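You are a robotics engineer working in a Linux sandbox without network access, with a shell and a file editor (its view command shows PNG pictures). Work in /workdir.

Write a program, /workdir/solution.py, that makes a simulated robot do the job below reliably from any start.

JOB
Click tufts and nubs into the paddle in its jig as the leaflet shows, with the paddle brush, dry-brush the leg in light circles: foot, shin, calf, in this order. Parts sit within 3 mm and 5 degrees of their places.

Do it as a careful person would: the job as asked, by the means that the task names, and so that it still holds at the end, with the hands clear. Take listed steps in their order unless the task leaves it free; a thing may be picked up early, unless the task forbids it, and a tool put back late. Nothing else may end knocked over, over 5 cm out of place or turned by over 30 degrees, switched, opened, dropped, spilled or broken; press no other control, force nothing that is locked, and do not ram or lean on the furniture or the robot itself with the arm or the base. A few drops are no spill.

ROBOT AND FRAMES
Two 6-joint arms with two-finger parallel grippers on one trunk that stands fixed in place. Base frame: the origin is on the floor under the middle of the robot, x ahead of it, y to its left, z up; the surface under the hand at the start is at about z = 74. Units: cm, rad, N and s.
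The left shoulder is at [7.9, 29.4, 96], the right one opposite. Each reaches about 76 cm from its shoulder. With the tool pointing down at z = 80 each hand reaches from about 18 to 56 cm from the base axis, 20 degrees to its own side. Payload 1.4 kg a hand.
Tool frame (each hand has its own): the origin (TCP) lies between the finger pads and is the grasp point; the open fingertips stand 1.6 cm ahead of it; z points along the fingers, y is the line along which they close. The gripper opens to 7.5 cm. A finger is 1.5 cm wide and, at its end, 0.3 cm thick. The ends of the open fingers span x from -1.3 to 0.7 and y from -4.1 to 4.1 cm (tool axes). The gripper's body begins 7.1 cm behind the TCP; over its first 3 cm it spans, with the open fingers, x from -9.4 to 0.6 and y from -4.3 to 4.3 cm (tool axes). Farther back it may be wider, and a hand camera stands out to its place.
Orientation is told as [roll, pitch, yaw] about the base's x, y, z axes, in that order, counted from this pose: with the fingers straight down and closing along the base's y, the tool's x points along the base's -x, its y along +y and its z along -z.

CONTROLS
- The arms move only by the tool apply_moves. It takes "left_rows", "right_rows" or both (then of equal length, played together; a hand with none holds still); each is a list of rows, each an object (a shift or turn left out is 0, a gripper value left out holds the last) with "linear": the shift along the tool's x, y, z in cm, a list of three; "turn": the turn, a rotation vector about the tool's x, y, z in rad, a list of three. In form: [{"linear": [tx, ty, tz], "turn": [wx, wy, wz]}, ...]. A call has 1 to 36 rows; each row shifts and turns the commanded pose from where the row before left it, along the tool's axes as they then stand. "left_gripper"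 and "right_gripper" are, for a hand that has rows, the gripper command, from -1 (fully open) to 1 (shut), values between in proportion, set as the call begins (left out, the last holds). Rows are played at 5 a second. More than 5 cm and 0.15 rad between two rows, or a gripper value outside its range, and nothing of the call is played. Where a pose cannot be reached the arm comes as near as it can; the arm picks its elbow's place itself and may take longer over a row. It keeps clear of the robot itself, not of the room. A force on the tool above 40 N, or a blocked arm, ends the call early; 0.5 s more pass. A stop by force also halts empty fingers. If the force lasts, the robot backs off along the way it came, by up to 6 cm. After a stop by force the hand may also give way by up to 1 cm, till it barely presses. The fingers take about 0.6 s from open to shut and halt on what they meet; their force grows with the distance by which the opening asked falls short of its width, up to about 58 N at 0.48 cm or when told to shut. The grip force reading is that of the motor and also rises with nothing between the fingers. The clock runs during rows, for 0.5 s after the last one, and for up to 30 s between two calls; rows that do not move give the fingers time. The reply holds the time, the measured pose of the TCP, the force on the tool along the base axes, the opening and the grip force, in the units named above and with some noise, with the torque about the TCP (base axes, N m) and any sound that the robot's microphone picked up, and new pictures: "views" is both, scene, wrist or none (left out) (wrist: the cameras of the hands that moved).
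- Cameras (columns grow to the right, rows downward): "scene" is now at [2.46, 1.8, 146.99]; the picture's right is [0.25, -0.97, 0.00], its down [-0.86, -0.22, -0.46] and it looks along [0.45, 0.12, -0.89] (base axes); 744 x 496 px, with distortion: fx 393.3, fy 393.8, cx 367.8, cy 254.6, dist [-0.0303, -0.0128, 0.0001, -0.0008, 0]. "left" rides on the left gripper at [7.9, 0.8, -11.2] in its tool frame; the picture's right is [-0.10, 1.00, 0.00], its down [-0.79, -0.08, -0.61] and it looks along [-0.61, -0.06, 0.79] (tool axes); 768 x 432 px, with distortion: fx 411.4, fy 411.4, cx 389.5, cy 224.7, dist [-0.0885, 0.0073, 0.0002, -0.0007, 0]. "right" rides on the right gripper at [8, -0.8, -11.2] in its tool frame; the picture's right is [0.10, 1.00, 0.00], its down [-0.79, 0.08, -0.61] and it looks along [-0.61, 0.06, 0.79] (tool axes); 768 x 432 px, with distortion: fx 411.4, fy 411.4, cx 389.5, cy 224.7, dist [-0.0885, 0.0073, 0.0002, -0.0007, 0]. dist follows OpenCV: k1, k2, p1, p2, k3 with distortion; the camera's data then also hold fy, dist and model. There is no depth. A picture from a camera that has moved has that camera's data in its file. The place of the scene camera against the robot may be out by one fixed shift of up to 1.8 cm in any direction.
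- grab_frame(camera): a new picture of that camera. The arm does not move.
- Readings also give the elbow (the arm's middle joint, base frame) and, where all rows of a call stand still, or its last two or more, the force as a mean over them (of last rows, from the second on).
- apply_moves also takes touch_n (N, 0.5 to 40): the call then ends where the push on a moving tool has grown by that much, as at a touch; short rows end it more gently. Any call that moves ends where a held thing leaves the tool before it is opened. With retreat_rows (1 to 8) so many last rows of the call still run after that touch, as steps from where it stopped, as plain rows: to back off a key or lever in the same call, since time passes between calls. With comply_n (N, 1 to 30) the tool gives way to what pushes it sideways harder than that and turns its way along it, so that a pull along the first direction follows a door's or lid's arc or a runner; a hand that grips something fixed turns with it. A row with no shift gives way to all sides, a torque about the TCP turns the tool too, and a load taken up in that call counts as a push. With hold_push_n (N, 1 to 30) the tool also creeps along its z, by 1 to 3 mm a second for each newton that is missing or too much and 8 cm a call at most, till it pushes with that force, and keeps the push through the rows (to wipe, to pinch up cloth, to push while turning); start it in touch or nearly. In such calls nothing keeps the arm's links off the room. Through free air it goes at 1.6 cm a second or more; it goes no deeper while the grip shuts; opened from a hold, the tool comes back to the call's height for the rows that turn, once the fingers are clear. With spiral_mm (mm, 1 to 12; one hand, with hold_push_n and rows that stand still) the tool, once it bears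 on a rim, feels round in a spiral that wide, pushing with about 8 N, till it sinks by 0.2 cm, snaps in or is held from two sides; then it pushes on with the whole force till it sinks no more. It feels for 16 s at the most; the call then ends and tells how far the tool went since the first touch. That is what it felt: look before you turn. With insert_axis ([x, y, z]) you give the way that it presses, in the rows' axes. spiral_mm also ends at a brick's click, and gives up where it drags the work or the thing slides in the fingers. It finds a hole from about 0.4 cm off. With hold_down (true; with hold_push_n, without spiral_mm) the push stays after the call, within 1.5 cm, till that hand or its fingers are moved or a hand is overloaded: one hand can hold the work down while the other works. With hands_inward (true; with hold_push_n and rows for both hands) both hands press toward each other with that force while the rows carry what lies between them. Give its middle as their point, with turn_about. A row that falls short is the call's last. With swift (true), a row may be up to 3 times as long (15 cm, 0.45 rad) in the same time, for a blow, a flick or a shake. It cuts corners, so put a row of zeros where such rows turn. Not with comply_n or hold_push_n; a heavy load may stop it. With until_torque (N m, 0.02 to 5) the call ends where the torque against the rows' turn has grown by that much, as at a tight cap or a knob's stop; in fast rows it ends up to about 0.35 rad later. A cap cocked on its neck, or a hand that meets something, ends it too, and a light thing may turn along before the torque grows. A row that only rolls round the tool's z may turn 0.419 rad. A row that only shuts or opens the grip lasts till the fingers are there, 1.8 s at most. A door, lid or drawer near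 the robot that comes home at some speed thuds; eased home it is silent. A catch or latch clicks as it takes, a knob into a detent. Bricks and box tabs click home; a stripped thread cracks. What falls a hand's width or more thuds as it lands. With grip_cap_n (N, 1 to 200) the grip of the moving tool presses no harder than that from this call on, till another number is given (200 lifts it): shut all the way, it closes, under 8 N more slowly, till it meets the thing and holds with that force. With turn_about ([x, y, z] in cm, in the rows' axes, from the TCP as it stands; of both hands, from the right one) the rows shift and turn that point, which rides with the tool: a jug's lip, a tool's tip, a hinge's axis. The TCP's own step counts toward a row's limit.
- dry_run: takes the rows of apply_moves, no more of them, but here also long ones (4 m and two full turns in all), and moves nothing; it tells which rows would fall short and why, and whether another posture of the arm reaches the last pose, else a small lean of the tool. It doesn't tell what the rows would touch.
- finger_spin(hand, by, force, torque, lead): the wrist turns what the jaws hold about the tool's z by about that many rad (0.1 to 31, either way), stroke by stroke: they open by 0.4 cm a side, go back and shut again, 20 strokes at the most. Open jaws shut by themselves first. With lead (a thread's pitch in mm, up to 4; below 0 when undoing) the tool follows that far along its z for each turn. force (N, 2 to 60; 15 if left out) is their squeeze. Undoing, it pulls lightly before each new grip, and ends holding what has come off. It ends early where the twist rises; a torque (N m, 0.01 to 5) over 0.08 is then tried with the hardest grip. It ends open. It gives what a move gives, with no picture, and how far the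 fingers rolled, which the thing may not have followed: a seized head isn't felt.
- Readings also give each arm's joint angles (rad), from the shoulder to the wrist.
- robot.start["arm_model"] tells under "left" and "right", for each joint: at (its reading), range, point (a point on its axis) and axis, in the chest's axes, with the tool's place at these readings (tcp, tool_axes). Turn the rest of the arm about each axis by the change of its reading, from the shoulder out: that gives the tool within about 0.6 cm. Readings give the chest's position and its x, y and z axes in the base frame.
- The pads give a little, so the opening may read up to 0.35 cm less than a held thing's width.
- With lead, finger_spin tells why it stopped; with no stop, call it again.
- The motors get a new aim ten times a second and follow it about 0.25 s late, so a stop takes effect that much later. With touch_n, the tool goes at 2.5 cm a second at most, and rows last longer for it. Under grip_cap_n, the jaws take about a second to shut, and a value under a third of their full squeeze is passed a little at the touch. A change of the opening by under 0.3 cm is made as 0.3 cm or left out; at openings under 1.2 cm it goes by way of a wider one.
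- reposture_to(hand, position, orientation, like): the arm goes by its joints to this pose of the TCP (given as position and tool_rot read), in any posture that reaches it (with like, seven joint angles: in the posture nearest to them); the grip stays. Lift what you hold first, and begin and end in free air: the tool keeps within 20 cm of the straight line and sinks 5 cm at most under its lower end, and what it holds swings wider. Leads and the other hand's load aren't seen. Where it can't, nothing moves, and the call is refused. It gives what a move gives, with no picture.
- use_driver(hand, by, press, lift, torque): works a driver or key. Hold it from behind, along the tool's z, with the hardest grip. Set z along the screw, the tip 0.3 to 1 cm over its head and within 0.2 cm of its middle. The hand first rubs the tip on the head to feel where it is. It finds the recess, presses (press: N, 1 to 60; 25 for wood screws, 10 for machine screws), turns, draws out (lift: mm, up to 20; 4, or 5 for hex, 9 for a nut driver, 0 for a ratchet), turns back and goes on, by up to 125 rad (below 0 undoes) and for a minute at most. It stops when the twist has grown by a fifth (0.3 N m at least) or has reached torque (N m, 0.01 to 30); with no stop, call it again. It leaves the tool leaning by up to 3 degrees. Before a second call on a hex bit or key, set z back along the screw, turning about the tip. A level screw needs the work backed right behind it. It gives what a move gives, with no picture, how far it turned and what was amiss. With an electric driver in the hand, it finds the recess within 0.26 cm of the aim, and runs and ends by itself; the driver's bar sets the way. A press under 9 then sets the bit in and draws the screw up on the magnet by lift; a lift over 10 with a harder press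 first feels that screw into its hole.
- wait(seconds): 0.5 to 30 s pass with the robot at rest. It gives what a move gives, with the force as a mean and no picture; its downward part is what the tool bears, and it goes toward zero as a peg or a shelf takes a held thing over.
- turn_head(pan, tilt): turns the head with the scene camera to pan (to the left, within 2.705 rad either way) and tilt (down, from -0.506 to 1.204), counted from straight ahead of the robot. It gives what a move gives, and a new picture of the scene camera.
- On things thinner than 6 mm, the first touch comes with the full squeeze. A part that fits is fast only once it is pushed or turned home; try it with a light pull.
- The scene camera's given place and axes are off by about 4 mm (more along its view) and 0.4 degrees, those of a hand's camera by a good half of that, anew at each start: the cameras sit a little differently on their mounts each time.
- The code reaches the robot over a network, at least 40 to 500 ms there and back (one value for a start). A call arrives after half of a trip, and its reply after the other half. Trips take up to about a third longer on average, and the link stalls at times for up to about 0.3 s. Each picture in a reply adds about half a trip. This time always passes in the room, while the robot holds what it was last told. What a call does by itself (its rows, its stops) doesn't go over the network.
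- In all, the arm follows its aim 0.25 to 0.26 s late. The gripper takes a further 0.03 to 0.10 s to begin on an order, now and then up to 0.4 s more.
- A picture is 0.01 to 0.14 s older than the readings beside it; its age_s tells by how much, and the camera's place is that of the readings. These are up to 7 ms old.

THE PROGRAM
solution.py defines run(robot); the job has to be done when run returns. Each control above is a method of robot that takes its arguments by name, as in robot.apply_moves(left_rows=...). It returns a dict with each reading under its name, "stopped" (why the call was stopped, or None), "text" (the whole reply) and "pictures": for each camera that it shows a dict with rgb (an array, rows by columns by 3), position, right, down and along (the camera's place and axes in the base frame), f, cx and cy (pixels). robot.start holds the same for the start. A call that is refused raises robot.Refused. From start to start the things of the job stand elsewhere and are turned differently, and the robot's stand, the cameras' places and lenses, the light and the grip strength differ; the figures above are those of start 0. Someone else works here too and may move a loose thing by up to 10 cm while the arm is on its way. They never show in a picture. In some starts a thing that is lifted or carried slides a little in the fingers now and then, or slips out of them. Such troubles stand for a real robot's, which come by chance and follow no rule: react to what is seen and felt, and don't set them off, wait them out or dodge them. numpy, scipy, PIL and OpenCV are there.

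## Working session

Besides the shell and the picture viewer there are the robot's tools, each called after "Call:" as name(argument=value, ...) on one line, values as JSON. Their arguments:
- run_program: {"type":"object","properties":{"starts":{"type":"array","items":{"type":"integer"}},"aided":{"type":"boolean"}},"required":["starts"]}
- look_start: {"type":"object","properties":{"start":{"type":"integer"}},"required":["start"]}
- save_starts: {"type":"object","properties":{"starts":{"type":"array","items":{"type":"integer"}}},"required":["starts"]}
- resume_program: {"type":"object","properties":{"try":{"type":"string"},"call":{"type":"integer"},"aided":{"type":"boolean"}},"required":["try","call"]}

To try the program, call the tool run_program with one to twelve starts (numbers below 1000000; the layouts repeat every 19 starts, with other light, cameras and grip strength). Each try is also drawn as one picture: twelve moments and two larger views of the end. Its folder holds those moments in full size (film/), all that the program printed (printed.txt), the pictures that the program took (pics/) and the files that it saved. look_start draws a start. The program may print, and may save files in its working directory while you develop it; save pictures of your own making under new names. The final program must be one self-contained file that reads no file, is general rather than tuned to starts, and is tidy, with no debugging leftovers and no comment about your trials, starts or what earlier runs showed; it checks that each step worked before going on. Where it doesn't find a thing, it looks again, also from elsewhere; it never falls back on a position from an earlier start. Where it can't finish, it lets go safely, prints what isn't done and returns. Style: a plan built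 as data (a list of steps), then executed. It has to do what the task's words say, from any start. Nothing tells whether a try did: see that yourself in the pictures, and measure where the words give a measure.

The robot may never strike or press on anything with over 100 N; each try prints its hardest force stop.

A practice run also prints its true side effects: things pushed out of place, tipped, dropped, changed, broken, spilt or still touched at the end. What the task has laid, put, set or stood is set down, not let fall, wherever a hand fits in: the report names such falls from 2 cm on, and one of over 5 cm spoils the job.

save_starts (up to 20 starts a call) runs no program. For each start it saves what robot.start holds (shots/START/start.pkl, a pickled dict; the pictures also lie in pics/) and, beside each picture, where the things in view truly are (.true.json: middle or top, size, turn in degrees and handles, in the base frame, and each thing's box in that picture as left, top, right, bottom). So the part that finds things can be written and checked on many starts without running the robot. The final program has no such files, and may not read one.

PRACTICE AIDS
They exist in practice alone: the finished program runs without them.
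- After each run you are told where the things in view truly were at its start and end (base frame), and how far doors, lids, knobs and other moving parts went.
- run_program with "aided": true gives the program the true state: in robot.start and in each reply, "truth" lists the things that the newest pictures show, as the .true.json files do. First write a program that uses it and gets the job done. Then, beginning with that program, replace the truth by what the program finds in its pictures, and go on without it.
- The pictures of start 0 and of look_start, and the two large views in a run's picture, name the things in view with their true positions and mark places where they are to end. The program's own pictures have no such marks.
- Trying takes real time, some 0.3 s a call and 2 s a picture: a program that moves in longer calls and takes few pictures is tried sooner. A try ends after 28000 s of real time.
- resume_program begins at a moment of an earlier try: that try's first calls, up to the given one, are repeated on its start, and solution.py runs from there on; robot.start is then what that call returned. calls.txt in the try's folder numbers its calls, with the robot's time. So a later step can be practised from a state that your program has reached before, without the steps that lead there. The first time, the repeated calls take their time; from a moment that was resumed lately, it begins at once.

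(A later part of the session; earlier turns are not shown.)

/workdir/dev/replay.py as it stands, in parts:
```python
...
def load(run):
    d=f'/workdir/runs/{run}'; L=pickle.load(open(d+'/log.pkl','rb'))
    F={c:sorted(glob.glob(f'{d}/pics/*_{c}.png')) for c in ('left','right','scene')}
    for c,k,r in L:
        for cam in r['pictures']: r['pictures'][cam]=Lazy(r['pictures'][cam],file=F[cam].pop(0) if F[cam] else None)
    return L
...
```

```bash
cd /workdir/dev; cat p5_assembly.py p6_brush.py
```

```text
# ---------------------------------------------------------------- clicking the parts in

CARRY_Z = 83.3    # a carried part's foot clears the fitted tufts at this height


def grip_on(kind, heading, tilt, depth=1.0, beyond=0.0):
    """The tool's pose in the frame of an upright part, with the fingertips so deep below its top
    and so far beyond its axis."""
    axes = tool_axes(heading, tilt)
    return pose(UP * (HEIGHT[kind] - depth) - axes @ (FINGERTIP + (beyond, 0, 0)), axes)


def least_tilt(arm, place):
    """The hand leans outward the more, the farther it has to reach."""
    for tilt in np.arange(0.28, 0.8, 0.03):
        goal = pose(place) @ grip_on("pale", arm.bearing(place), tilt)
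        if arm.reaches(raised(goal, 3)):
            return tilt
    return 9.0


def finger_room(tool, opening, parts):
    """The least gap between the fingers and some upright parts."""
    shares = np.linspace(0, 1, 12)[:, None, None]
    room = 9.0
    for solid in finger_solids(opening)[:3:2]:
        lower, upper = solid.points[:4], solid.points[4:]
        rungs = (lower + shares * (upper - lower))[:, None]
        points = apply(tool, rungs[..., :2, :] + shares * (rungs[..., 2:, :] - rungs[..., :2, :])).reshape(-1, 3)
        for part in parts:
            local = apply(inverse(part.frame), points)
            room = min(room, np.maximum(norm(local[:, :2], axis=1) - WIDTH[part.kind] / 2,
                                        local[:, 2] - HEIGHT[part.kind]).min())
    return room


def seat(bench, hole):
    """The pose of a part that is home in a hole."""
    return bench.paddle.frame @ pose((*HOLES[hole], -PEG))


def choose_part(bench, kind, hole):
    """The part, arm and tilt for a hole, such that the hands need lean little for the whole kind."""
    parts = [p for p in bench.parts if p.kind == kind and p.holder is None]
    holes = [h for k, h in LEAFLET if k == kind and h not in bench.filled]
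    at_parts, at_holes = (np.array([[least_tilt(arm, frame[:3, 3]) for arm in bench.arms] for frame in frames])
                          for frames in ([p.frame for p in parts], [seat(bench, h) for h in holes]))
    tilts = np.maximum(at_holes[:, None], at_parts)
    costs = tilts + [0.06 * (arm is not (bench.viewer or bench.left)) for arm in bench.arms]
    row = holes.index(hole)
    column = dict(zip(*linear_sum_assignment(costs.min(2) ** 6)))[row]
    side = costs[row, column].argmin()
    if tilts[row, column, side] > 1:
        raise Failed("the part is out of reach")
    return parts[column], bench.arms[side], tilts[row, column, side]


def way_in(bench, arm, kind, hole, tilt):
    """The heading and the grip that leave the fingers most room between the fitted parts."""
    home = pose(seat(bench, hole)[:3, 3])
    near = [part for part in bench.filled.values() if norm(part.frame[:3, 3] - home[:3, 3]) < 3.5]
    options = []
    for aside in np.arange(-0.75, 0.76, 0.125):
        heading = arm.bearing(home[:3, 3]) + aside
        if aside == 0 or arm.reaches(raised(home @ grip_on(kind, heading, tilt), 2)):
            for depth, beyond in product((1.0, 1.2) if kind == "nub" else (0.8, 1.0), (-0.35, -0.15, 0.1, 0.3)):
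                room = finger_room(home @ grip_on(kind, heading, tilt, depth, beyond), WIDTH[kind] + 0.2, near)
                merit = min(room, 0.5) + 0.3 * depth - 0.2 * abs(aside) - 0.2 * abs(beyond - 0.1)
                options.append((merit, heading, (tilt, depth, beyond)))
    return max(options)[1:]


def must_look(bench, arm):
    if not bench.look(arm):
        arm.rise(2).play(views="wrist")
        if not bench.look(arm):
            raise Failed("the hand camera doesn't find the board")


def survey(bench, side):
    """Looks at the rack from above, to learn how far an arm's readings are off."""
    arm = getattr(bench, side)
    park(bench, bench.other(arm))
    place = np.array([-7, -10 if arm is bench.left else -24, PLATE_Z + 7])
    above = pose(place) @ grip_on("pale", arm.bearing(place), least_tilt(arm, place))
    for height in (5, 1):
        arm.to(raised(above, height), 0.8).pause().play(views="wrist")
        must_look(bench, arm)


def pick(bench, arm, part, heading, grip):
    """Takes an upright part out of its socket."""
    goal = pose(part.frame[:3, 3]) @ grip_on(part.kind, heading, *grip)
    above = raised(goal, CARRY_Z - part.frame[2, 3])
    if bench.viewer is not arm:
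        park(bench, bench.other(arm))
        arm.to(above).pause().play(views="wrist")
        must_look(bench, arm)
    arm.to(above, 0.8).to(raised(goal, 2.3), 0.3).pause().play(3.6, views="wrist")
    must_look(bench, arm)
    if bench.fit_part(part, level(0.1, 0), 3).support < 0.3:
        raise Failed("the part is not in its socket")
    for attempt in range(4):
        arm.nudge(goal).play(views="wrist")
        must_look(bench, arm)
        if norm(arm.miss(goal) @ goal[:3, :3] * (1, 0.7, 0.8)) < 0.16 + 0.04 * attempt:
            break
    arm.pause(2).play(0, views="wrist")
    must_look(bench, arm)
    fit = bench.fit_part(part, (np.array([0.06, 0.06, 0.01]), np.array([0.03, 0.03, 0])), 3)
    if abs(arm.opening + 0.2 - WIDTH[part.kind]) > 0.35:
        raise Failed("the fingers missed the part")
    part.put(fit.frame, arm)
    arm.rise(1, 0.12).rise(CARRY_Z - fit.frame[2, 3] - 0.5).pause()


def check_held(bench, part):
    """Looks whether the part has slid in the fingers."""
    arm = part.holder
    if arm.opening < 0.8:
        raise Failed("the part slipped out")
    lever = part.frame[:3, 3] - apply(arm.frame, FINGERTIP - (0, 0, 0.5))
    sight = part.frame[:3, 3] - arm.camera[:3, 3]
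    across = arm.frame[:3, 1]
    upward = np.cross(sight, across) / norm(sight)
    axes = np.array([upward, across, np.cross(upward, across)]).T
    fit = bench.fit_part(part, (np.array([0.1, 0.05, 0.005]), np.array([0.02, 0.005, 0.02]), axes, lever), 9)
    if fit.support > 0.5:
        part.put(fit.frame, arm)


def over_hole(bench, part, hole, heading, height):
    """The tool pose that holds the part upright with its foot so high above its seat."""
    axis = part.offset[:3, 2]
    axes = tool_axes(heading, np.arctan2(-axis[0], -axis[2]))
    axes = rot(np.cross(axes @ axis, UP)) @ axes
    return pose(seat(bench, hole)[:3, 3] + UP * height - axes @ part.offset[:3, 3], axes)


def insert(bench, arm, part, hole, heading):
    """Lowers the held part into its hole and presses till it clicks."""
    def goal(height):
        return over_hole(bench, part, hole, heading, height)

    def play(**options):
        """Returns where the part's foot then is, from its seat."""
        arm.play(views="wrist", **options)
        must_look(bench, arm)
        check_held(bench, part)
        return -arm.miss(goal(0), part.offset[:3, 3])

    def lower(height, pace=0.15):
        arm.nudge(goal(height), part.offset[:3, 3], pace)
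        return play()

    clicks = bench.link.clicks
    arm.to(goal(CARRY_Z - FACE_Z + PEG), 0.8).pause().to(goal(3.4), 0.25).pause()
    play()
    for _ in range(3):
        lower(1.7)
        for attempt, height in enumerate((1.25, 1.15, 1.1, 1.05, 1.05, 1.05)):
            if norm(lower(height)[:2]) < 0.08 + 0.015 * attempt:
                break
        if lower(-0.2, 0.07)[2] < PEG - 0.25:
            break
        arm.pause(4)
        if play(hold_push_n=16, spiral_mm=4, insert_axis=(-arm.frame[2, :3]).tolist())[2] < PEG - 0.25:
            break
    else:
        raise Failed("the peg doesn't find its hole")
    for _ in range(3):
        at_rest = arm.read
        for force, wiggle in ((14, 0), (5, 3), (4, 5)):
            if bench.link.clicks == clicks:
                arm.press(-UP * np.clip(30 - arm.push, 0, force), 0.08)
                for way in np.array([(1, 0, 0), (-2, 0, 0), (1, 1, 0), (0, -2, 0), (0, 1, 0)])[:5 * wiggle]:
                    arm.press(wiggle * way, 0.3)
                arm.pause()
                play()
        arm.queue(at_rest, 0.3).play()
        arm.play(WIDTH[part.kind] + 0.3)
        if bench.link.clicks > clicks:
            break
        arm.pause(2).play(0)
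    part.put(seat(bench, hole), bench.paddle)
    arm.rise(1.5, 0.15).rise(4).pause().play(views="wrist")
    must_look(bench, arm)
    return bench.link.clicks > clicks


def click_in(bench, kind, hole):
    part, arm, tilt = choose_part(bench, kind, hole)
    heading, grip = way_in(bench, arm, kind, hole, tilt)
    pick(bench, arm, part, arm.bearing(part.frame[:3, 3]), grip)
    if not insert(bench, arm, part, hole, heading):
        raise Failed("the part doesn't click home")
    bench.filled[hole] = part


# ---------------------------------------------------------------- handling the brush

HANDLE_Z = -0.8                       # the handle's middle, from the paddle's face
ROUND_HANDLE = 5.0                    # the opening with which a hand comes to the handle
FACE_DOWN = rot([np.pi, 0, 0])

# Tool poses in the paddle's frame, the way from which the hand comes, and the opening it reads.
# The back grip leans far, so the soft wrist cushions the bristles and doesn't dig them in.
Grip = namedtuple("Grip", "tool way width")
FACE_GRIP = Grip(pose((-15.0, 0, HANDLE_Z), tool_axes(0, 0.4)), UP, 2.34)
BACK_GRIP = Grip(pose((-13.5, 0, HANDLE_Z), FACE_DOWN @ tool_axes(np.pi, -0.75)), -UP, 2.34)
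NECK_GRIP = Grip(pose((-7.3, 0, HANDLE_Z), rot([-np.pi / 2, 0, 0])), np.array([0, -1, 0]), 1.5)


def holding(brush, grip, distance=0.0):
    """The tool's pose for a grip on the brush at a pose, or so far short of it."""
    return brush @ pose(grip.way * distance) @ grip.tool


def meeting_place(bench, pitch):
    """The brush's pose at which the hands pass it to each other, with its head pitched down."""
    axes = rot(UP * -0.6) @ rot([-0.25, 0, 0]) @ rot([0, pitch, 0])
    return bench.right.base @ pose(bench.right.pivots[0] + (34, 38, 6.5), axes) @ pose(-NECK_GRIP.tool[:3, 3])


def carry(bench, frame, pace=0.6):
    """Queues a move of the held brush to a pose."""
    return bench.paddle.holder.to(frame @ inverse(bench.paddle.offset), pace)


def find_brush(bench, arm, reaches=(45, 9)):
    """Corrects from a hand's picture where the held brush is."""
    bench.view, bench.viewer = bench.link.view(arm.side), arm
    brush = bench.paddle
    solids = bench.brush_solids(arm.camera[:3, 3])
    hands = bench.other(arm).fingers + arm.fingers
    middle = start = brush.frame @ pose((-10, 0, HANDLE_Z))
    for reach in reaches:
        fit = bench.fit(placed(solids, middle @ inverse(start)), middle, (0.5, 0.03), reach, front=hands)
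        middle = fit.frame
    if fit.support > 0.5:
        brush.put(middle @ inverse(start) @ brush.frame, brush.holder)
    return fit.support > 0.5


def close_on_handle(bench, arm, grip):
    """Grips the handle; then the hand that held it before lets go."""
    brush, giver = bench.paddle, bench.paddle.holder
    arm.pause(2).play(0)
    if abs(arm.opening - grip.width) > 0.35:
        raise Failed(f"the {arm.side} hand missed the handle")
    along_pads = gap(pose(), inverse(arm.frame) @ holding(brush.frame, grip)) * (1, 0, 1, 0, 1, 0)
    brush.put(arm.frame @ moved(pose(), along_pads) @ inverse(grip.tool), arm)
    if giver:
        giver.play(ROUND_HANDLE)


def take_brush(bench):
    arm, brush = bench.left, bench.paddle
    park(bench, bench.right)
    for height, pace in ((8, 0.8), (3, 0.4)):
        arm.to(raised(brush.frame @ FACE_GRIP.tool, height), pace).pause().play(ROUND_HANDLE, views="wrist")
        must_look(bench, arm)
    arm.nudge(brush.frame @ FACE_GRIP.tool).play(views="wrist")
    must_look(bench, arm)
    close_on_handle(bench, arm, FACE_GRIP)
    arm.rise(2, 0.15).rise(3).pause().play(views="wrist")
    bench.look(arm)
    find_brush(bench, arm, (12, 6))


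def turn_over(bench, old, new):
    """The right hand takes the brush by its neck and swings it over for the left to grip anew."""
    left, right, brush = bench.left, bench.right, bench.paddle
    flat, hanging = meeting_place(bench, 0), meeting_place(bench, 1.8)
    start, end = (flat, hanging) if old is FACE_GRIP else (hanging, flat)
    left.rise(8, 0.8)
    carry(bench, start).pause().play()
    right.to(holding(brush.frame, NECK_GRIP, 16))
    right.to(holding(brush.frame, NECK_GRIP, 6), 0.5).pause().play(ROUND_HANDLE, views="wrist")
    right.nudge(holding(brush.frame, NECK_GRIP), pace=0.3).play(views="wrist")
    close_on_handle(bench, right, NECK_GRIP)
    left.to(holding(brush.frame, old, 4), 0.4).pause().to(holding(flat @ pose((-10, 0, 0)), FACE_GRIP, 3), 0.7).play(views="wrist")
    carry(bench, end).pause().play()
    for distance in (None, 4):
        if distance:
            left.to(holding(brush.frame, new, distance), 0.6).pause()
        left.play(views="wrist")
        if not find_brush(bench, left):
            raise Failed("the brush is not to be seen in the right hand")
    for _ in range(3):
        left.nudge(holding(brush.frame, new), pace=0.3).play(views="wrist")
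        find_brush(bench, left, (9,))
        if norm(left.miss(holding(brush.frame, new))) < 0.3:
            break
    close_on_handle(bench, left, new)
    right.to(holding(brush.frame, NECK_GRIP, 5), 0.4).to(holding(brush.frame, NECK_GRIP, 16)).play()
    park(bench, right)


def put_back(bench):
    """Lays the brush into its jig. Low down it hides the jig, so the last bit goes by the readings."""
    arm, brush = bench.left, bench.paddle
    for attempt in range(3):
        if attempt:
            take_brush(bench)
        for height in (10, 4):
            carry(bench, raised(IN_JIG, height)).pause().play(views="wrist")
            must_look(bench, arm)
            find_brush(bench, arm, (21, 6))
        for height in (1.5, -0.1):
            arm.nudge(raised(IN_JIG, height) @ inverse(brush.offset), brush.offset[:3, 3]).play()
        arm.play(ROUND_HANDLE)
        brush.put(IN_JIG)
        arm.rise(5).to(holding(IN_JIG @ pose((9, 0, 0)), FACE_GRIP, 11), 0.7).pause().play(views="wrist")
        must_look(bench, arm)
        if find_brush(bench, arm, (21, 6)) and norm(gap(IN_JIG, brush.frame)[:3]) < 0.55:
            return
    raise Failed("the brush doesn't lie flat in its jig")
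```

```bash
cd /workdir/dev; cat p7_leg.py p9_plan.py z_debug.py r0.py e8.py e9.py build.sh ed.py mock.py replay.py; cat o.sh s.py ins.py
```

```text
# ---------------------------------------------------------------- brushing the leg

BRISTLES = np.array([0.5, 0, HEIGHT["pale"] - PEG])    # the middle of their ends, in the paddle's frame
CIRCLE = 5.6                                           # the label asks for over 4 cm across
LIGHT_FORCES = (2.5, 3.0, 3.0, 3.5, 3.5)               # round after round; the label allows 8 N


def fit_leg(bench, leg, reaches):
    """Corrects where the leg lies, and how the hand stands above it, from the newest picture."""
    arm = bench.viewer
    tool, shown = arm.frame, pose()
    for reach in reaches:
        fit = bench.fit(placed(LEG, shown @ leg), tool, (1, 0.04), reach, front=bench.layers()[2], spacing=6.0)
        shown = fit.frame @ inverse(tool) @ shown
    if fit.support > 0.65:
        seen = shown @ leg
        bench.leg = pose((*seen[:2, 3], SKIN_Z), rot(UP * heading_of(seen[:3, 0])))
        arm.correct(bench.leg @ inverse(seen) @ tool)
    return fit.support > 0.65


def look_at_leg(bench):
    arm = bench.left
    bench.view, bench.viewer = bench.link.view(arm.side), arm
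    return fit_leg(bench, bench.leg, (12, 6)) or fit_leg(bench, bench.leg, (33, 12, 6))


def flaky(bench, patch):
    """Whether the newest hand picture shows flakes on a patch."""
    steps = np.arange(-1.2, 1.3, 0.2)
    grid = np.stack(np.meshgrid(steps, steps, [0]), -1)[:, :, 0] + PATCHES[patch]
    light = bench.view.sample(bench.view.project(apply(inverse(bench.viewer.camera) @ bench.leg, grid)))[..., 0]
    return np.percentile(np.abs(np.diff(light)), 85) / light.mean()


def brushing(bench, patch, height, aside=(0, 0)):
    """The brush's pose with its bristles level, so high above a patch and so far beside it."""
    spot = apply(bench.leg, PATCHES[patch])
    axes = rot(UP * (bench.left.bearing(spot) - 1.05)) @ FACE_DOWN
    return pose(spot + UP * height + axes @ ((*aside, 0) - BRISTLES), axes)


def find_leg(bench):
    for view, board in overviews(bench):
        bench.leg = leg_in(view, board)
        if bench.leg is not None:
            return
    raise Failed("the leg is not to be seen")


def hold_over_foot(bench):
    """The way between the leg and the hands' meeting place leads through here."""
    carry(bench, brushing(bench, "foot", 14, (5, 0)), 0.8).play()


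def inspect(bench, patch):
    """Holds the brush aside to look at a patch; True if it is flaky."""
    for attempt in range(3):
        if attempt:
            find_leg(bench)
        carry(bench, brushing(bench, patch, 7 + 2 * attempt, (10, 6))).pause().play(views="wrist")
        if look_at_leg(bench):
            return flaky(bench, patch) > 0.06
    raise Failed("the hand camera doesn't find the leg")


def touch_skin(bench, start, sag):
    """Lowers the brush till the skin holds it back, and so learns how it is pitched in the hand."""
    arm, brush = bench.left, bench.paddle
    for height in np.arange(2.0, -4.1, -0.5):
        arm.step_to(arm.joints_for(raised(start, height) @ inverse(brush.offset))[0] + sag)
        arm.pause().play()
        reached = apply(brush.frame, BRISTLES)[2] - SKIN_Z
        if reached - height > 0.45:
            lever = np.cross(arm.frame[:3, 1], apply(brush.frame, BRISTLES) - arm.frame[:3, 3])[2]
            brush.offset = pose(axes=rot([0, -reached / lever, 0])) @ brush.offset
            return
    raise Failed("the bristles don't meet the skin")


def brush_patch(bench, patch):
    """Brushes a patch in circles till its flakes are gone."""
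    arm, brush = bench.left, bench.paddle

    def on_circle(angle, height=0.0):
        return pose(rot(UP * angle)[:, 0] * CIRCLE / 2) @ brushing(bench, patch, height)

    inspect(bench, patch)
    for force in LIGHT_FORCES:
        carry(bench, on_circle(0, 5)).pause()
        carry(bench, on_circle(0, 3), 0.3).pause().play(views="wrist")
        if not look_at_leg(bench):
            arm.rise(4)
            inspect(bench, patch)
            continue
        sag = arm.aim - arm.joints
        touch_skin(bench, on_circle(0), sag)
        for angle in np.linspace(0, 8 * np.pi, 72):
            push = force * (0.5 * rot(UP * angle)[:, 1] - UP)
            arm.step_to(arm.joints_for(on_circle(angle) @ inverse(brush.offset))[0] + sag
                        + arm.strain(push, apply(brush.offset, BRISTLES)))
        arm.play()
        arm.rise(5)
        if not inspect(bench, patch):
            return
    raise Failed("the flakes don't come off")


# ---------------------------------------------------------------- the plan

PLAN = (
    [("find the board", find_board, ())]
    + [(f"check the {side} hand against the board", survey, (side,)) for side in ("right", "left")]
    + [(f"click a {kind} part into the {hole} hole", click_in, (kind, hole)) for kind, hole in LEAFLET]
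    + [("find the leg", find_leg, ()),
       ("take the brush", take_brush, ()),
       ("turn the bristles down", turn_over, (FACE_GRIP, BACK_GRIP)),
       ("bring the brush to the leg", hold_over_foot, ())]
    + [(f"brush the {patch}", brush_patch, (patch,)) for patch in ("foot", "shin", "calf")]
    + [("take the brush from the leg", hold_over_foot, ()),
       ("turn the bristles up", turn_over, (BACK_GRIP, FACE_GRIP)),
       ("put the brush back", put_back, ()),
       ("take the hands away", clear_hands, ())]
)


def run(robot):
    bench = Bench(robot)
    for index, (title, step, arguments) in enumerate(PLAN):
        try:
            step(bench, *arguments)
        except Failed as trouble:
            print(f"Could not {title}: {trouble}.")
            print("Not done: " + "; ".join(entry[0] for entry in PLAN[index:]) + ".")
            return
    print("Done.")


# ======== DEV ONLY
import pickle, traceback, time, io, sys
np.set_printoptions(precision=2, suppress=True, linewidth=200, formatter={'float': lambda x: '%.2f' % x})
_LOG = []; _OUT = []; _B = []
def note(*a): _OUT.append(' '.join(str(round(x, 2)) if isinstance(x, float) else str(x) for x in a))
def _wrap(owner, name, after=None, before=None):
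    d = globals() if owner is None else None
    if d is not None and name not in d: return
    f = d[name] if d is not None else getattr(owner, name)
    def g(*a, **k):
        pre = before(*a, **k) if before else None
        r = f(*a, **k)
        if after: after(r, pre, *a, **k)
        return r
    if d is not None: d[name] = g
    else: setattr(owner, name, g)
def _strip(r):
    return {**r, 'pictures': {c: {k: v for k, v in p.items() if k != 'rgb'} for c, p in r['pictures'].items()}}
_N = [0]
def _call(r, pre, link, control, **k):
    _LOG.append((control, k, _strip(r))); _N[0] += len(r['pictures'])
    sides = [s for s in ('left', 'right') if s + '_rows' in k]
    extra = [l for l in r['text'].split('\n') if not l.startswith(('left_', 'right_', 'chest', 'head', 'clock', 'left joints', 'right joints')) and l not in ('done', 'taken', 'moved')]
    note('  #%d p%d t%.1f' % (len(_LOG) - 1, _N[0], r['clock']), control if not sides else '', *['%s%d open %.2f F%s' % (s[0].upper(), len(k[s + '_rows']), r[s + '_opening'], r[s + '_ft_force']) for s in sides], ' | '.join(extra)[:300])
_wrap(Link, '__call__', _call)
_wrap(Arm, 'correct', before=lambda a, seen: note('      fix', apply(seen, FINGERTIP) - apply(a.frame, FINGERTIP), np.degrees(gap(a.frame, seen)[3:]), 'tip', apply(seen, FINGERTIP), 'sup', _S[0]))
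_S = [0]
def _fit(r, pre, *a, **k): _S[0] = r.support
_wrap(View, 'fit', _fit)
_wrap(Arm, 'miss', lambda r, pre, a, *x: 'miss' in _OUT[-1] or note('      miss', r))
_wrap(Bench, 'look', lambda r, pre, b, a: r or note('      LOOK FAILED', _S[0]))
_wrap(Bench, '__init__', lambda r, pre, b, robot: _B.append(b))
_wrap(Bench, 'fit_part', lambda r, pre, b, p, *x: note('      part', p.kind, r.support, gap(p.frame, r.frame) * [1, 1, 1, 57, 57, 57], 'paddle', gap(IN_JIG, b.paddle.frame)[[0, 1, 5]] * [1, 1, 57]))
_wrap(None, 'pick', before=lambda b, a, p, *x: note('PICK', a.side, p.kind, p.frame[:3, 3], np.hstack(x)))
_wrap(None, 'insert', lambda r, *a: note('INSERTED', r), before=lambda b, a, p, *x: note('INSERT', *x))
def _step(title, f):
    def g(b, *a):
        note('==', title); return f(b, *a)
    return g
_run = run
def run(robot):
    global PLAN
    PLAN = [(t, _step(t, f), a) for t, f, a in PLAN]
    _LOG.append(('start', {}, _strip(robot.start))); _N[0] = 2
    try: _run(robot)
    except Exception:
        note(traceback.format_exc()); print(traceback.format_exc()[-600:])
    finally:
        if type(robot).__name__ != 'Replay':
            pickle.dump(_LOG, open('log.pkl', 'wb')); open('notes.txt', 'w').write('\n'.join(_OUT) + '\n')

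def tr(b):
    T=b.link.reply.get('truth',[])
    for t in T:
        if t['name']=='paddle brush':
            F=inverse(b.left.base)@b.paddle.frame; d=np.subtract(t['centre'],t['handles'][0])
            note('      TRUTH',t['centre'],t['tilt'],t['foot_top_z'],'dir',d/norm(d),'mine',apply(b.paddle.frame,(-7.0,0,-.8)),round(float(np.degrees(angle_between(F[:3,2],UP))),1),F[:3,0]); break
def assume(b):
    b.parts=[Thing(k,pose()) for k,h in LEAFLET]
    for p,(k,h) in zip(b.parts,LEAFLET): p.put(seat(b,h),b.paddle); b.filled[h]=p
def _fb(r,pre,b,a,*x): note('      BRUSH',r,_S[0],gap(pose((-10,0,0)),inverse(pre)@b.paddle.frame@pose((-10,0,0)))*[1,1,1,57,57,57]); tr(b)
_wrap(None,'find_brush',_fb,lambda b,*x:b.paddle.frame)
_wrap(None,'close_on_handle',lambda r,pre,b,a,g:note('      GRIP',gap(g.tool,inverse(b.paddle.offset))*[1,1,1,57,57,57]),lambda b,*x:tr(b))

def _fl(r,pre,b,p): note('      FLAKY',p,float(r)*100,[round(float(_flaky(b,q))*100,1) for q in PATCHES]); tr(b)
_flaky=flaky
_wrap(None,'flaky',_fl)
_wrap(None,'touch_skin',lambda r,pre,b,s,sag:(note('      TOUCH pitch',np.degrees(gap(pre,b.paddle.offset)[4]),'total',gap(BACK_GRIP.tool,inverse(b.paddle.offset))*[1,1,1,57,57,57],'sag',np.round(sag*1000)),tr(b)),lambda b,*x:b.paddle.offset)

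PLAN=PLAN[:1]+[('assume',assume,())]+PLAN[1:3]+PLAN[15:]
#!/bin/bash
# build.sh [extra dev files...]  -> solution.py ; "final" for no debug tail
cd /workdir
cat dev/p[0-9]_*.py > solution.py
if [ "$1" != final ]; then cat dev/z_debug.py "$@" >> solution.py; fi
python3 -c "exec(open('solution.py').read())" && wc -l solution.py
mkdir -p old; cp solution.py old/sol_$(date +%H%M%S).py
def sub(path,old,new):
    t=open('/workdir/dev/'+path).read(); assert t.count(old)==1,(t.count(old),old[:60]); open('/workdir/dev/'+path,'w').write(t.replace(old,new))
def between(path,a,b,new):
    t=open('/workdir/dev/'+path).read(); assert t.count(a)==1,(t.count(a),a); i=t.index(a); j=t.index(b,i+len(a)) if b else len(t); open('/workdir/dev/'+path,'w').write(t[:i]+new+t[j:])
"""kinematic dry run of the brush steps: no pictures; prints clearances. usage: mock.py cx cy"""
import sys; sys.path.insert(0,'/workdir/dev'); from replay import *
exec(open('/workdir/solution.py').read())
from scipy.spatial import cKDTree
class M:
    class Refused(Exception): pass
    def __init__(s): s.start=dict(load('010_start0')[0][2]); s.start.pop('truth',0); s.r=dict(s.start); s.rows=0
    def apply_moves(s,**k):
        side='left' if 'left_rows' in k else 'right'; a=getattr(b,side); T=a.read; o=b.other(a); keep=a.joints
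        if side+'_gripper' in k: s.r[side+'_opening']=max(3.75*(1-k[side+'_gripper']),2.34 if side=='left' else 1.5); b.link.reply[side+'_opening']=s.r[side+'_opening']
        lo=far=mg=hh=bh=99; xm=-99
        for row in k[side+'_rows']:
            T=T@moved(pose(),np.r_[row['linear'],row.get('turn',[0,0,0])]); a.joints=a.solve(T,a.joints)[0]
            P=np.vstack([x.points[::3] for x in b.brush_solids(UP*200)]); H=hand(a)
            mine=np.vstack([H,P]) if b.paddle.holder is a else H
            lo=min(lo,mine[:,2].min()); xm=max(xm,mine[:,0].max()); mg=min(mg,(a.joints-a.limits[:,0]).min(),(a.limits[:,1]-a.joints).min())
            hh=min(hh,cKDTree(hand(o)).query(H)[0].min())
            if b.paddle.holder: bh=min(bh,cKDTree(hand(b.other(b.paddle.holder))).query(P)[0].min())
        s.rows+=len(k[side+'_rows'])
        print('  %s rows %d low %.1f xmax %.1f margin %.2f hands %.1f brush-other %.1f'%(side,len(k[side+'_rows']),lo,xm,mg,hh,bh),a.joints)
        s.r[side+'_position']=T[:3,3]; s.r[side+'_tool_rot']=Rotation.from_matrix(T[:3,:3]@TOOL_DOWN).as_euler('xyz'); s.r[side+'_joint angles']=np.insert(a.joints,2,0); s.r['text']=''
        return dict(s.r)
def hand(a):
    P=[]
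    for x in finger_solids(a.opening):
        p=x.points; P.append((p[:,None,None]+np.linspace(0,1,7)[:,None]*(p[None,:,None]-p[:,None,None])).reshape(-1,3))
    P.append(np.array(list(product((6.5,9.5),(-2,2),(-13,-10)))))
    return apply(a.frame,np.vstack(P))
b=Bench(M()); C=list(map(float,sys.argv[1:3]))
for a in b.arms: a.base=pose((-C[0],-C[1],0))
Bench.look=lambda *a:True; find_brush=look_at_leg=lambda *a:True
assume(b); b.leg=pose((-6.9,29,SKIN_Z))
for a in b.arms: park(b,a)
exec(sys.argv[3])
"""load(run) -> log with pictures; replay(run, upto) -> (namespace, bench) state just after call #upto was processed (old code of that run)."""
import pickle, glob, json, numpy as np, sys, time
from PIL import Image
class Lazy(dict):
    def __missing__(s,k):
        if k!='rgb': raise KeyError(k)
        return np.array(Image.open(s['file']).convert('RGB'))
def load(run):
    d=f'/workdir/runs/{run}'; L=pickle.load(open(d+'/log.pkl','rb'))
    F={c:sorted(glob.glob(f'{d}/pics/*_{c}.png')) for c in ('left','right','scene')}
    for c,k,r in L:
        for cam in r['pictures']: r['pictures'][cam]=Lazy(r['pictures'][cam],file=F[cam].pop(0) if F[cam] else None)
    return L
class Stop(BaseException): pass
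class Replay:
    class Refused(Exception): pass
    def __init__(s,L,upto,hook=None): s.L,s.i,s.upto,s.start,s.hook=L,0,upto,L[0][2],hook
    def __getattr__(s,n):
        def f(**k):
            if s.hook: s.hook(s.i)
            if s.i>=min(s.upto,len(s.L)-1): raise Stop
            s.i+=1; return s.L[s.i][2]
        return f
def replay(run,upto=9999,code=None,hook=None):
    G={}; exec(compile(open(code or f'/workdir/runs/{run}/solution.py').read(),code or f'/workdir/runs/{run}/solution.py','exec'),G)
    R=Replay(load(run),upto,hook and (lambda i:hook(i,G)))
    try: G['run'](R); hook and hook(R.i,G)
    except Stop: pass
    return G,G['_B'][0]
def draw(G,b,solids=None,s=2,crop=(140,0,640,300)):
    import cv2
    v=b.view; scene=G['placed'](solids or sum(b.layers(),[]),G['inverse'](b.viewer.camera))
    o=v.outline(scene,4,'board'); t,c=v.edges(o,2)
    im=cv2.resize(v.rgb,None,fx=s,fy=s,interpolation=cv2.INTER_CUBIC)
    for p,q,k in zip(o.pixels,t,c):
        cv2.circle(im,tuple(np.round((p+.5)*s-.5).astype(int).tolist()),1,(0,255,0) if k and np.linalg.norm(p-q)<1.5 else (255,0,0),-1)
    return im[int(crop[1]*s):int(crop[3]*s),int(crop[0]*s):int(crop[2]*s)][::-1,::-1]
def sheet(ims,cols=2,out='/workdir/v/a.png'):
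    while len(ims)%cols: ims=ims+[ims[0]*0]
    Image.fromarray(np.vstack([np.hstack(ims[i:i+cols]) for i in range(0,len(ims),cols)])).save(out)
if __name__=='__main__':   # replay.py cols scale crop|full run:call,call ...
    cols,sc=int(sys.argv[1]),float(sys.argv[2]); crop=(0,0,768,432) if sys.argv[3]=='full' else tuple(map(int,sys.argv[3].split(','))); ims=[]
    for a in sys.argv[4:]:
        run,c=a.split(':'); c=list(map(int,c.split(',')))
        replay(run,max(c),hook=lambda i,G: i in c and ims.append(draw(G,G['_B'][0],None,sc,crop)))
    sheet(ims,cols)
#!/bin/bash
# o.sh RUN 'start regex' ['end regex']
awk "/$2/,/${3:-ZZZZ}/" /workdir/runs/$1/notes.txt | grep -v "miss" | cut -c1-240 | sed 's/  */ /g; s/ p[0-9]* t[0-9.]*//; s/ open 2.3[0-9]//; s/H False/H/' | tr '\n' ' ' | sed 's/ #/\n#/g; s/  */ /g'
import sys,re,glob
# summary of assembly per run
for d in sorted(glob.glob(f'/workdir/runs/{sys.argv[1]}_*')):
    t=open(d+'/notes.txt').read(); out=[]
    for S in t.split('== click')[1:]:
        S=S.split('\n==')[0]
        if 'INSERT ' not in S: out.append('?'); continue
        a,b=S.split('INSERT ',1); n=lambda x:len(re.findall(r'\n  #',x)); F=max([float(x) for x in re.findall(r'F\[.*?, .*?, (.*?)\]',b)] or [0])
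        out.append('%s%d+%d%s/%.0f%s'%(re.search(r'PICK (.)',a)[1],n(a),n(b),'S'*b.count('first touch'),F,'' if 'snap' in b else '!#'+(re.findall(r'\n  #(\d+)',b) or [''])[-1]))
    print(d.split('_')[-1],*out,'fails',t.count('LOOK FAILED'))
"""per insertion: tilt, elbow, drift in the last descent"""
import sys,re,glob,pickle,numpy as np
R=[]
for d in sorted(sum([glob.glob(f'/workdir/runs/{a}_*') for a in sys.argv[1:]],[])):
    t=open(d+'/notes.txt').read(); L=pickle.load(open(d+'/log.pkl','rb'))
    for S in t.split('== click')[1:]:
        S=S.split('\n==')[0]
        if 'INSERT ' not in S: continue
        a,b=S.split('INSERT ',1); side=re.search(r'PICK (\w+)',a)[1]; tilt=float(re.search(r'PICK.*\] \[(\S+) (\S+)',a)[2])
        C=[]
        for c in b.split('\n  #')[1:]:
            m=re.findall(r'miss \[(.*?)\]',c); n=int(c.split()[0])
            if m: C.append((n,-np.array(m[0].split(),float),L[n][2][side+'_ft_force'][2],L[n][2][side+'_joint angles'][3],len(L[n][1][side+'_rows']),L[n][2][side+'_joint angles'][0]))
        for k in range(3,len(C)):
            if C[k][4]>=5 and C[k][1][2]<0.9:
                R.append((d[-3:],side[0],tilt,C[k][3],k-2,*C[k-1][1][:2],*C[k][1],C[k][2])); break
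A=np.array([r[2:] for r in R]); dr=A[:,5:7]-A[:,3:5]
for lo,hi in ((0,.75),(.75,.85),(.85,1),(1,1.2),(1.2,1.5),(1.5,3)):
    for tl,th in ((0,.35),(.35,.5),(.5,1)):
        m=(A[:,1]>=lo)&(A[:,1]<hi)&(A[:,0]>=tl)&(A[:,0]<th)
        if m.any(): print('q3',lo,hi,'tilt',tl,'n',m.sum(),'aims %.1f'%A[m,2].mean(),'drift',dr[m].mean(0).round(2),dr[m].std(0).round(2),'miss',(A[m,7]>.45).sum())
for r in R:
    if r[9]>.45: print(r)
```

```bash
cd /workdir; ls runs | tr '\n' ' '
```

```text
002_start0 003_start0 004_start0 005_start14 005_start15 005_start4 005_start5 006_start0 006_start1 006_start2 006_start4 007_start0 007_start4 008_start1 008_start12 008_start15 008_start17 008_start2 008_start22 008_start4 008_start8 009_start21 009_start29 009_start31 009_start34 009_start35 009_start36 010_start0 010_start15 011_start34 012_start34 013_start34 014_start34 015_start34 016_start100 016_start101 016_start102 016_start103 016_start104 016_start105 016_start106 016_start107 016_start108 016_start109 016_start110 016_start111 
```

View /workdir/start0/pics/000_scene.png

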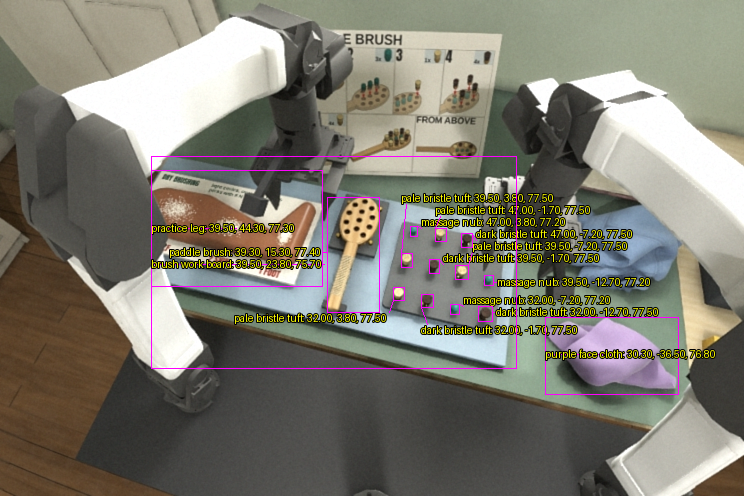

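```bash
cd /workdir; cat runs/0{08,09,1}*/notes.txt | grep -o "heard[^|]*" | sed 's/[0-9.]\+/N/g' | sort | uniq -c; cat runs/0{08,09,1}*/notes.txt | grep -o "stopped[^|]*" | sed 's/[0-9.]\+/N/g' | sort | uniq -c;  cat runs/016*/notes.txt | grep "^  #" | grep -o "\] .*" | sed 's/[0-9.]\+/N/g' | cut -c1-200 | sort | uniq -c | sort -rn | head -20; python3 - <<'E'
import pickle,numpy as np
L=pickle.load(open('/workdir/runs/016_start106/log.pkl','rb'))
print(L[0][2]['arm_model']['left']['range']); print(L[12][2]['text']); print([k for k in L[12][2]])
E
```

```text
      3 heard: pop
    234 heard: snap
      4 heard: snap 
      2 heard: thud
      1 heard: thud 
      4 stopped in row N (left hand): it sank and bears again, or is held from two sides; the commanded pose is now the measured one
      7 stopped in row N (left hand): the force on the tool passed its limit at N N (the readings are from after the stop); the commanded pose is now the measured one
      3 stopped in row N (left hand): the held thing left the tool; the commanded pose is now the measured one
      1 stopped in row N (right hand): it sank and bears again, or is held from two sides; the commanded pose is now the measured one
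   2147 ] 
    120 ] heard: snap
      5 ] stops so far: N, the hardest at N N | stopped in row N (left hand): the force on the tool passed its limit at N N (the readings are from after the stop); the commanded pose is now the measured one
      4 ] stops so far: N, the hardest at N N
      3 ] heard: pop
      2 ] stopped in row N (left hand): the held thing left the tool; the commanded pose is now the measured one
      2 ] heard: thud
      1 ] the right tool went since the first touch: [N, N, -N]
      1 ] the right tool went since the first touch: [N, -N, -N]
      1 ] the right tool went since the first touch: [-N, -N, -N] | heard: snap | stopped in row N (right hand): it sank and bears again, or is held from two sides; the commanded pose is now the measured one
      1 ] the left tool went since the first touch: [N, N, -N]
      1 ] the left tool went since the first touch: [N, -N, -N]
      1 ] the left tool went since the first touch: [-N, -N, -N] | heard: snap | stopped in row N (left hand): it sank and bears again, or is held from two sides; the commanded pose is now the measured one
      1 ] right hand out of reach, approached as far as the arm can: row N (row N: the arm would meet the robot's body; short by N cm and N rad)
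      1 ] heard: thud | stopped in row N (left hand): the held thing left the tool; the commanded pose is now the measured one
[[-2.58309, 3.01942], [-1.53589, 2.05949], [0.0, 0.0], [0.03491, 3.05433], [-1.53589, 1.53589], [0.03491, 3.10669], [-2.05949, 2.05949]]
clock: 27.5
left_position: [36.28, -0.86, 86.41]
left_tool_rot: [-0.017, -0.283, -0.766]
left_ft_force: [0.1, 0.5, -0.4]
left_torque: [-0.04, -0.01, -0.01]
left_opening: 0.0
left_gripper_force: 39.9
left_joint angles: [0.789, 0.586, 0.0, 1.518, 0.754, 1.56, 0.023]
left_elbow: [17.71, 18.19, 118.02]
right_position: [27.07, -44.95, 97.88]
right_tool_rot: [0.007, -0.103, -0.609]
right_ft_force: [-0.2, -0.9, -0.2]
right_torque: [0.0, -0.02, 0.01]
right_opening: 7.5
right_gripper_force: 0.0
right_joint angles: [-0.62, 0.019, 0.0, 1.799, 1.22, 1.562, -0.01]
right_elbow: [8.01, -31.41, 122.4]
left joints allow a turn about the tool's z of: [2.094, -2.094]
chest position: [-0.02, -0.0, 96.01]
chest axes: [[1.0, 0.0, 0.0], [0.0, 1.0, 0.0], [0.0, 0.0, 1.0]]
head pan, tilt: [0.168, 1.073]
stopped in row 10 (left hand): the held thing left the tool; the commanded pose is now the measured one
['stopped', 'text', 'clock', 'left_position', 'left_tool_rot', 'left_ft_force', 'left_torque', 'left_opening', 'left_gripper_force', 'left_joint angles', 'left_elbow', 'right_position', 'right_tool_rot', 'right_ft_force', 'right_torque', 'right_opening', 'right_gripper_force', 'right_joint angles', 'right_elbow', 'chest position', 'chest axes', 'head pan, tilt', 'pictures', 'arm_model', "left joints allow a turn about the tool's z of", "right joints allow a turn about the tool's z of", 'left_mean force', 'right_mean force', 'stopped in row 10 (left hand)']
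```

```bash
cd /workdir; dev/o.sh 016_start100 'click a dark part into the first right' 'first left' | cut -c1-330; ls runs/016_start100 runs/016_start100/film
```

```text
== click a dark part into the first right hole PICK left dark [-14.30 -17.00 75.90] [-0.80 0.28 1.00 0.10] 
#60 L13 open 3.60 F[0.1, 0.3, 2.0] fix [0.08 0.20 0.01] [0.89 0.39 -0.14] tip [-14.36 -16.74 80.67] sup 0.78 part dark 0.88 [-0.02 0.00 0.00 0.00 0.00 0.00] paddle [0.13 0.11 0.67] 
#61 L5 open 3.60 F[-0.8, 0.2, 2.0] fix [0.10 0.07 -0.01] [-0.11 0.01 0.10] tip [-14.08 -17.04 78.28] sup 0.77 
#62 L2 open 1.59 F[2.7, -1.6, 5.7] fix [0.04 0.00 -0.02] [0.25 0.04 0.22] tip [-14.05 -17.12 78.22] sup 0.76 part dark 0.97 [0.02 0.01 0.00 0.04 0.49 0.00] paddle [0.13 0.11 0.67] INSERT first right 0.5 
#63 L24 open 1.59 F[-1.0, 0.3, 0.7] fix [-0.12 -0.43 0.15] [-0.65 -0.50 -0.45] tip [3.44 -2.24 83.45] sup 0.95 fix [0.06 -0.01 -0.01] [0.05 0.10 0.09] tip [3.50 -2.25 83.45] sup 0.96 part dark 0.93 [-0.02 -0.01 -0.01 -0.26 -0.06 -0.03] paddle [0.18 0.10 0.75] 
#64 L5 open 1.59 F[-0.3, -0.1, 1.3] fix [0.05 0.00 0.00] [-0.02 -0.04 0.07] tip [3.96 -1.60 81.60] sup 0.95 fix [0.02 -0.01 -0.00] [0.02 0.05 -0.07] tip [3.98 -1.61 81.60] sup 0.96 part dark 0.95 [-0.00 -0.01 -0.00 -0.21 -0.01 -0.07] paddle [0.20 0.10 0.66] 
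#65 L2 open 1.59 F[-0.6, 0.2, 1.4] fix [-0.02 -0.00 0.01] [0.02 0.01 0.01] tip [4.01 -1.51 81.10] sup 0.96 fix [0.01 -0.00 -0.00] [0.01 0.01 -0.02] tip [4.02 -1.51 81.10] sup 0.95 part dark 0.99 [0.00 -0.01 0.00 -0.28 -0.06 -0.04] paddle [0.21 0.10 0.63] 
#66 L6 open 1.59 F[0.2, -1.1, 7.6] fix [0.07 -0.00 0.05] [-0.21 -0.12 -0.14] tip [3.96 -1.47 79.91] sup 0.95 fix [0.01 0.02 -0.01] [0.03 -0.01 0.01] tip [3.96 -1.45 79.90] sup 0.95 part dark 0.57 [0.02 -0.00 0.01 -0.14 -0.11 0.06] paddle [0.21 0.12 0.64] 
#67 L6 open 1.59 F[-0.9, -3.6, 22.6] heard: snap fix [0.10 -0.06 0.25] [-0.05 -0.37 -0.00] tip [3.95 -1.47 79.80] sup 0.94 fix [0.01 0.00 -0.00] [0.03 0.00 0.02] tip [3.96 -1.46 79.79] sup 0.94 part dark 0.64 [-0.01 0.01 -0.01 0.10 0.06 0.01] paddle [0.22 0.12 0.69] 
#68 L2 open 1.59 F[-5.1, 1.9, 0.5] heard: pop 
#69 L1 open 2.09 F[-2.6, 0.8, -0.5] 
#70 L7 open 2.09 F[-0.6, 0.3, -2.3] fix [-0.07 0.09 -0.49] [0.39 0.63 0.52] tip [3.87 -1.50 84.78] sup 0.89 fix [-0.03 0.04 0.01] [-0.17 -0.09 -0.16] tip [3.83 -1.46 84.79] sup 0.9 INSERTED True == click a dark part into the first left hole 
runs/016_start100:
calls.txt
film
film.png
log.pkl
notes.txt
pics
printed.txt
solution.py

runs/016_start100/film:
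00_0s.png
01_25s.png
02_52s.png
03_86s.png
04_113s.png
05_150s.png
06_189s.png
07_237s.png
08_297s.png
09_395s.png
10_494s.png
11_593s.png
```

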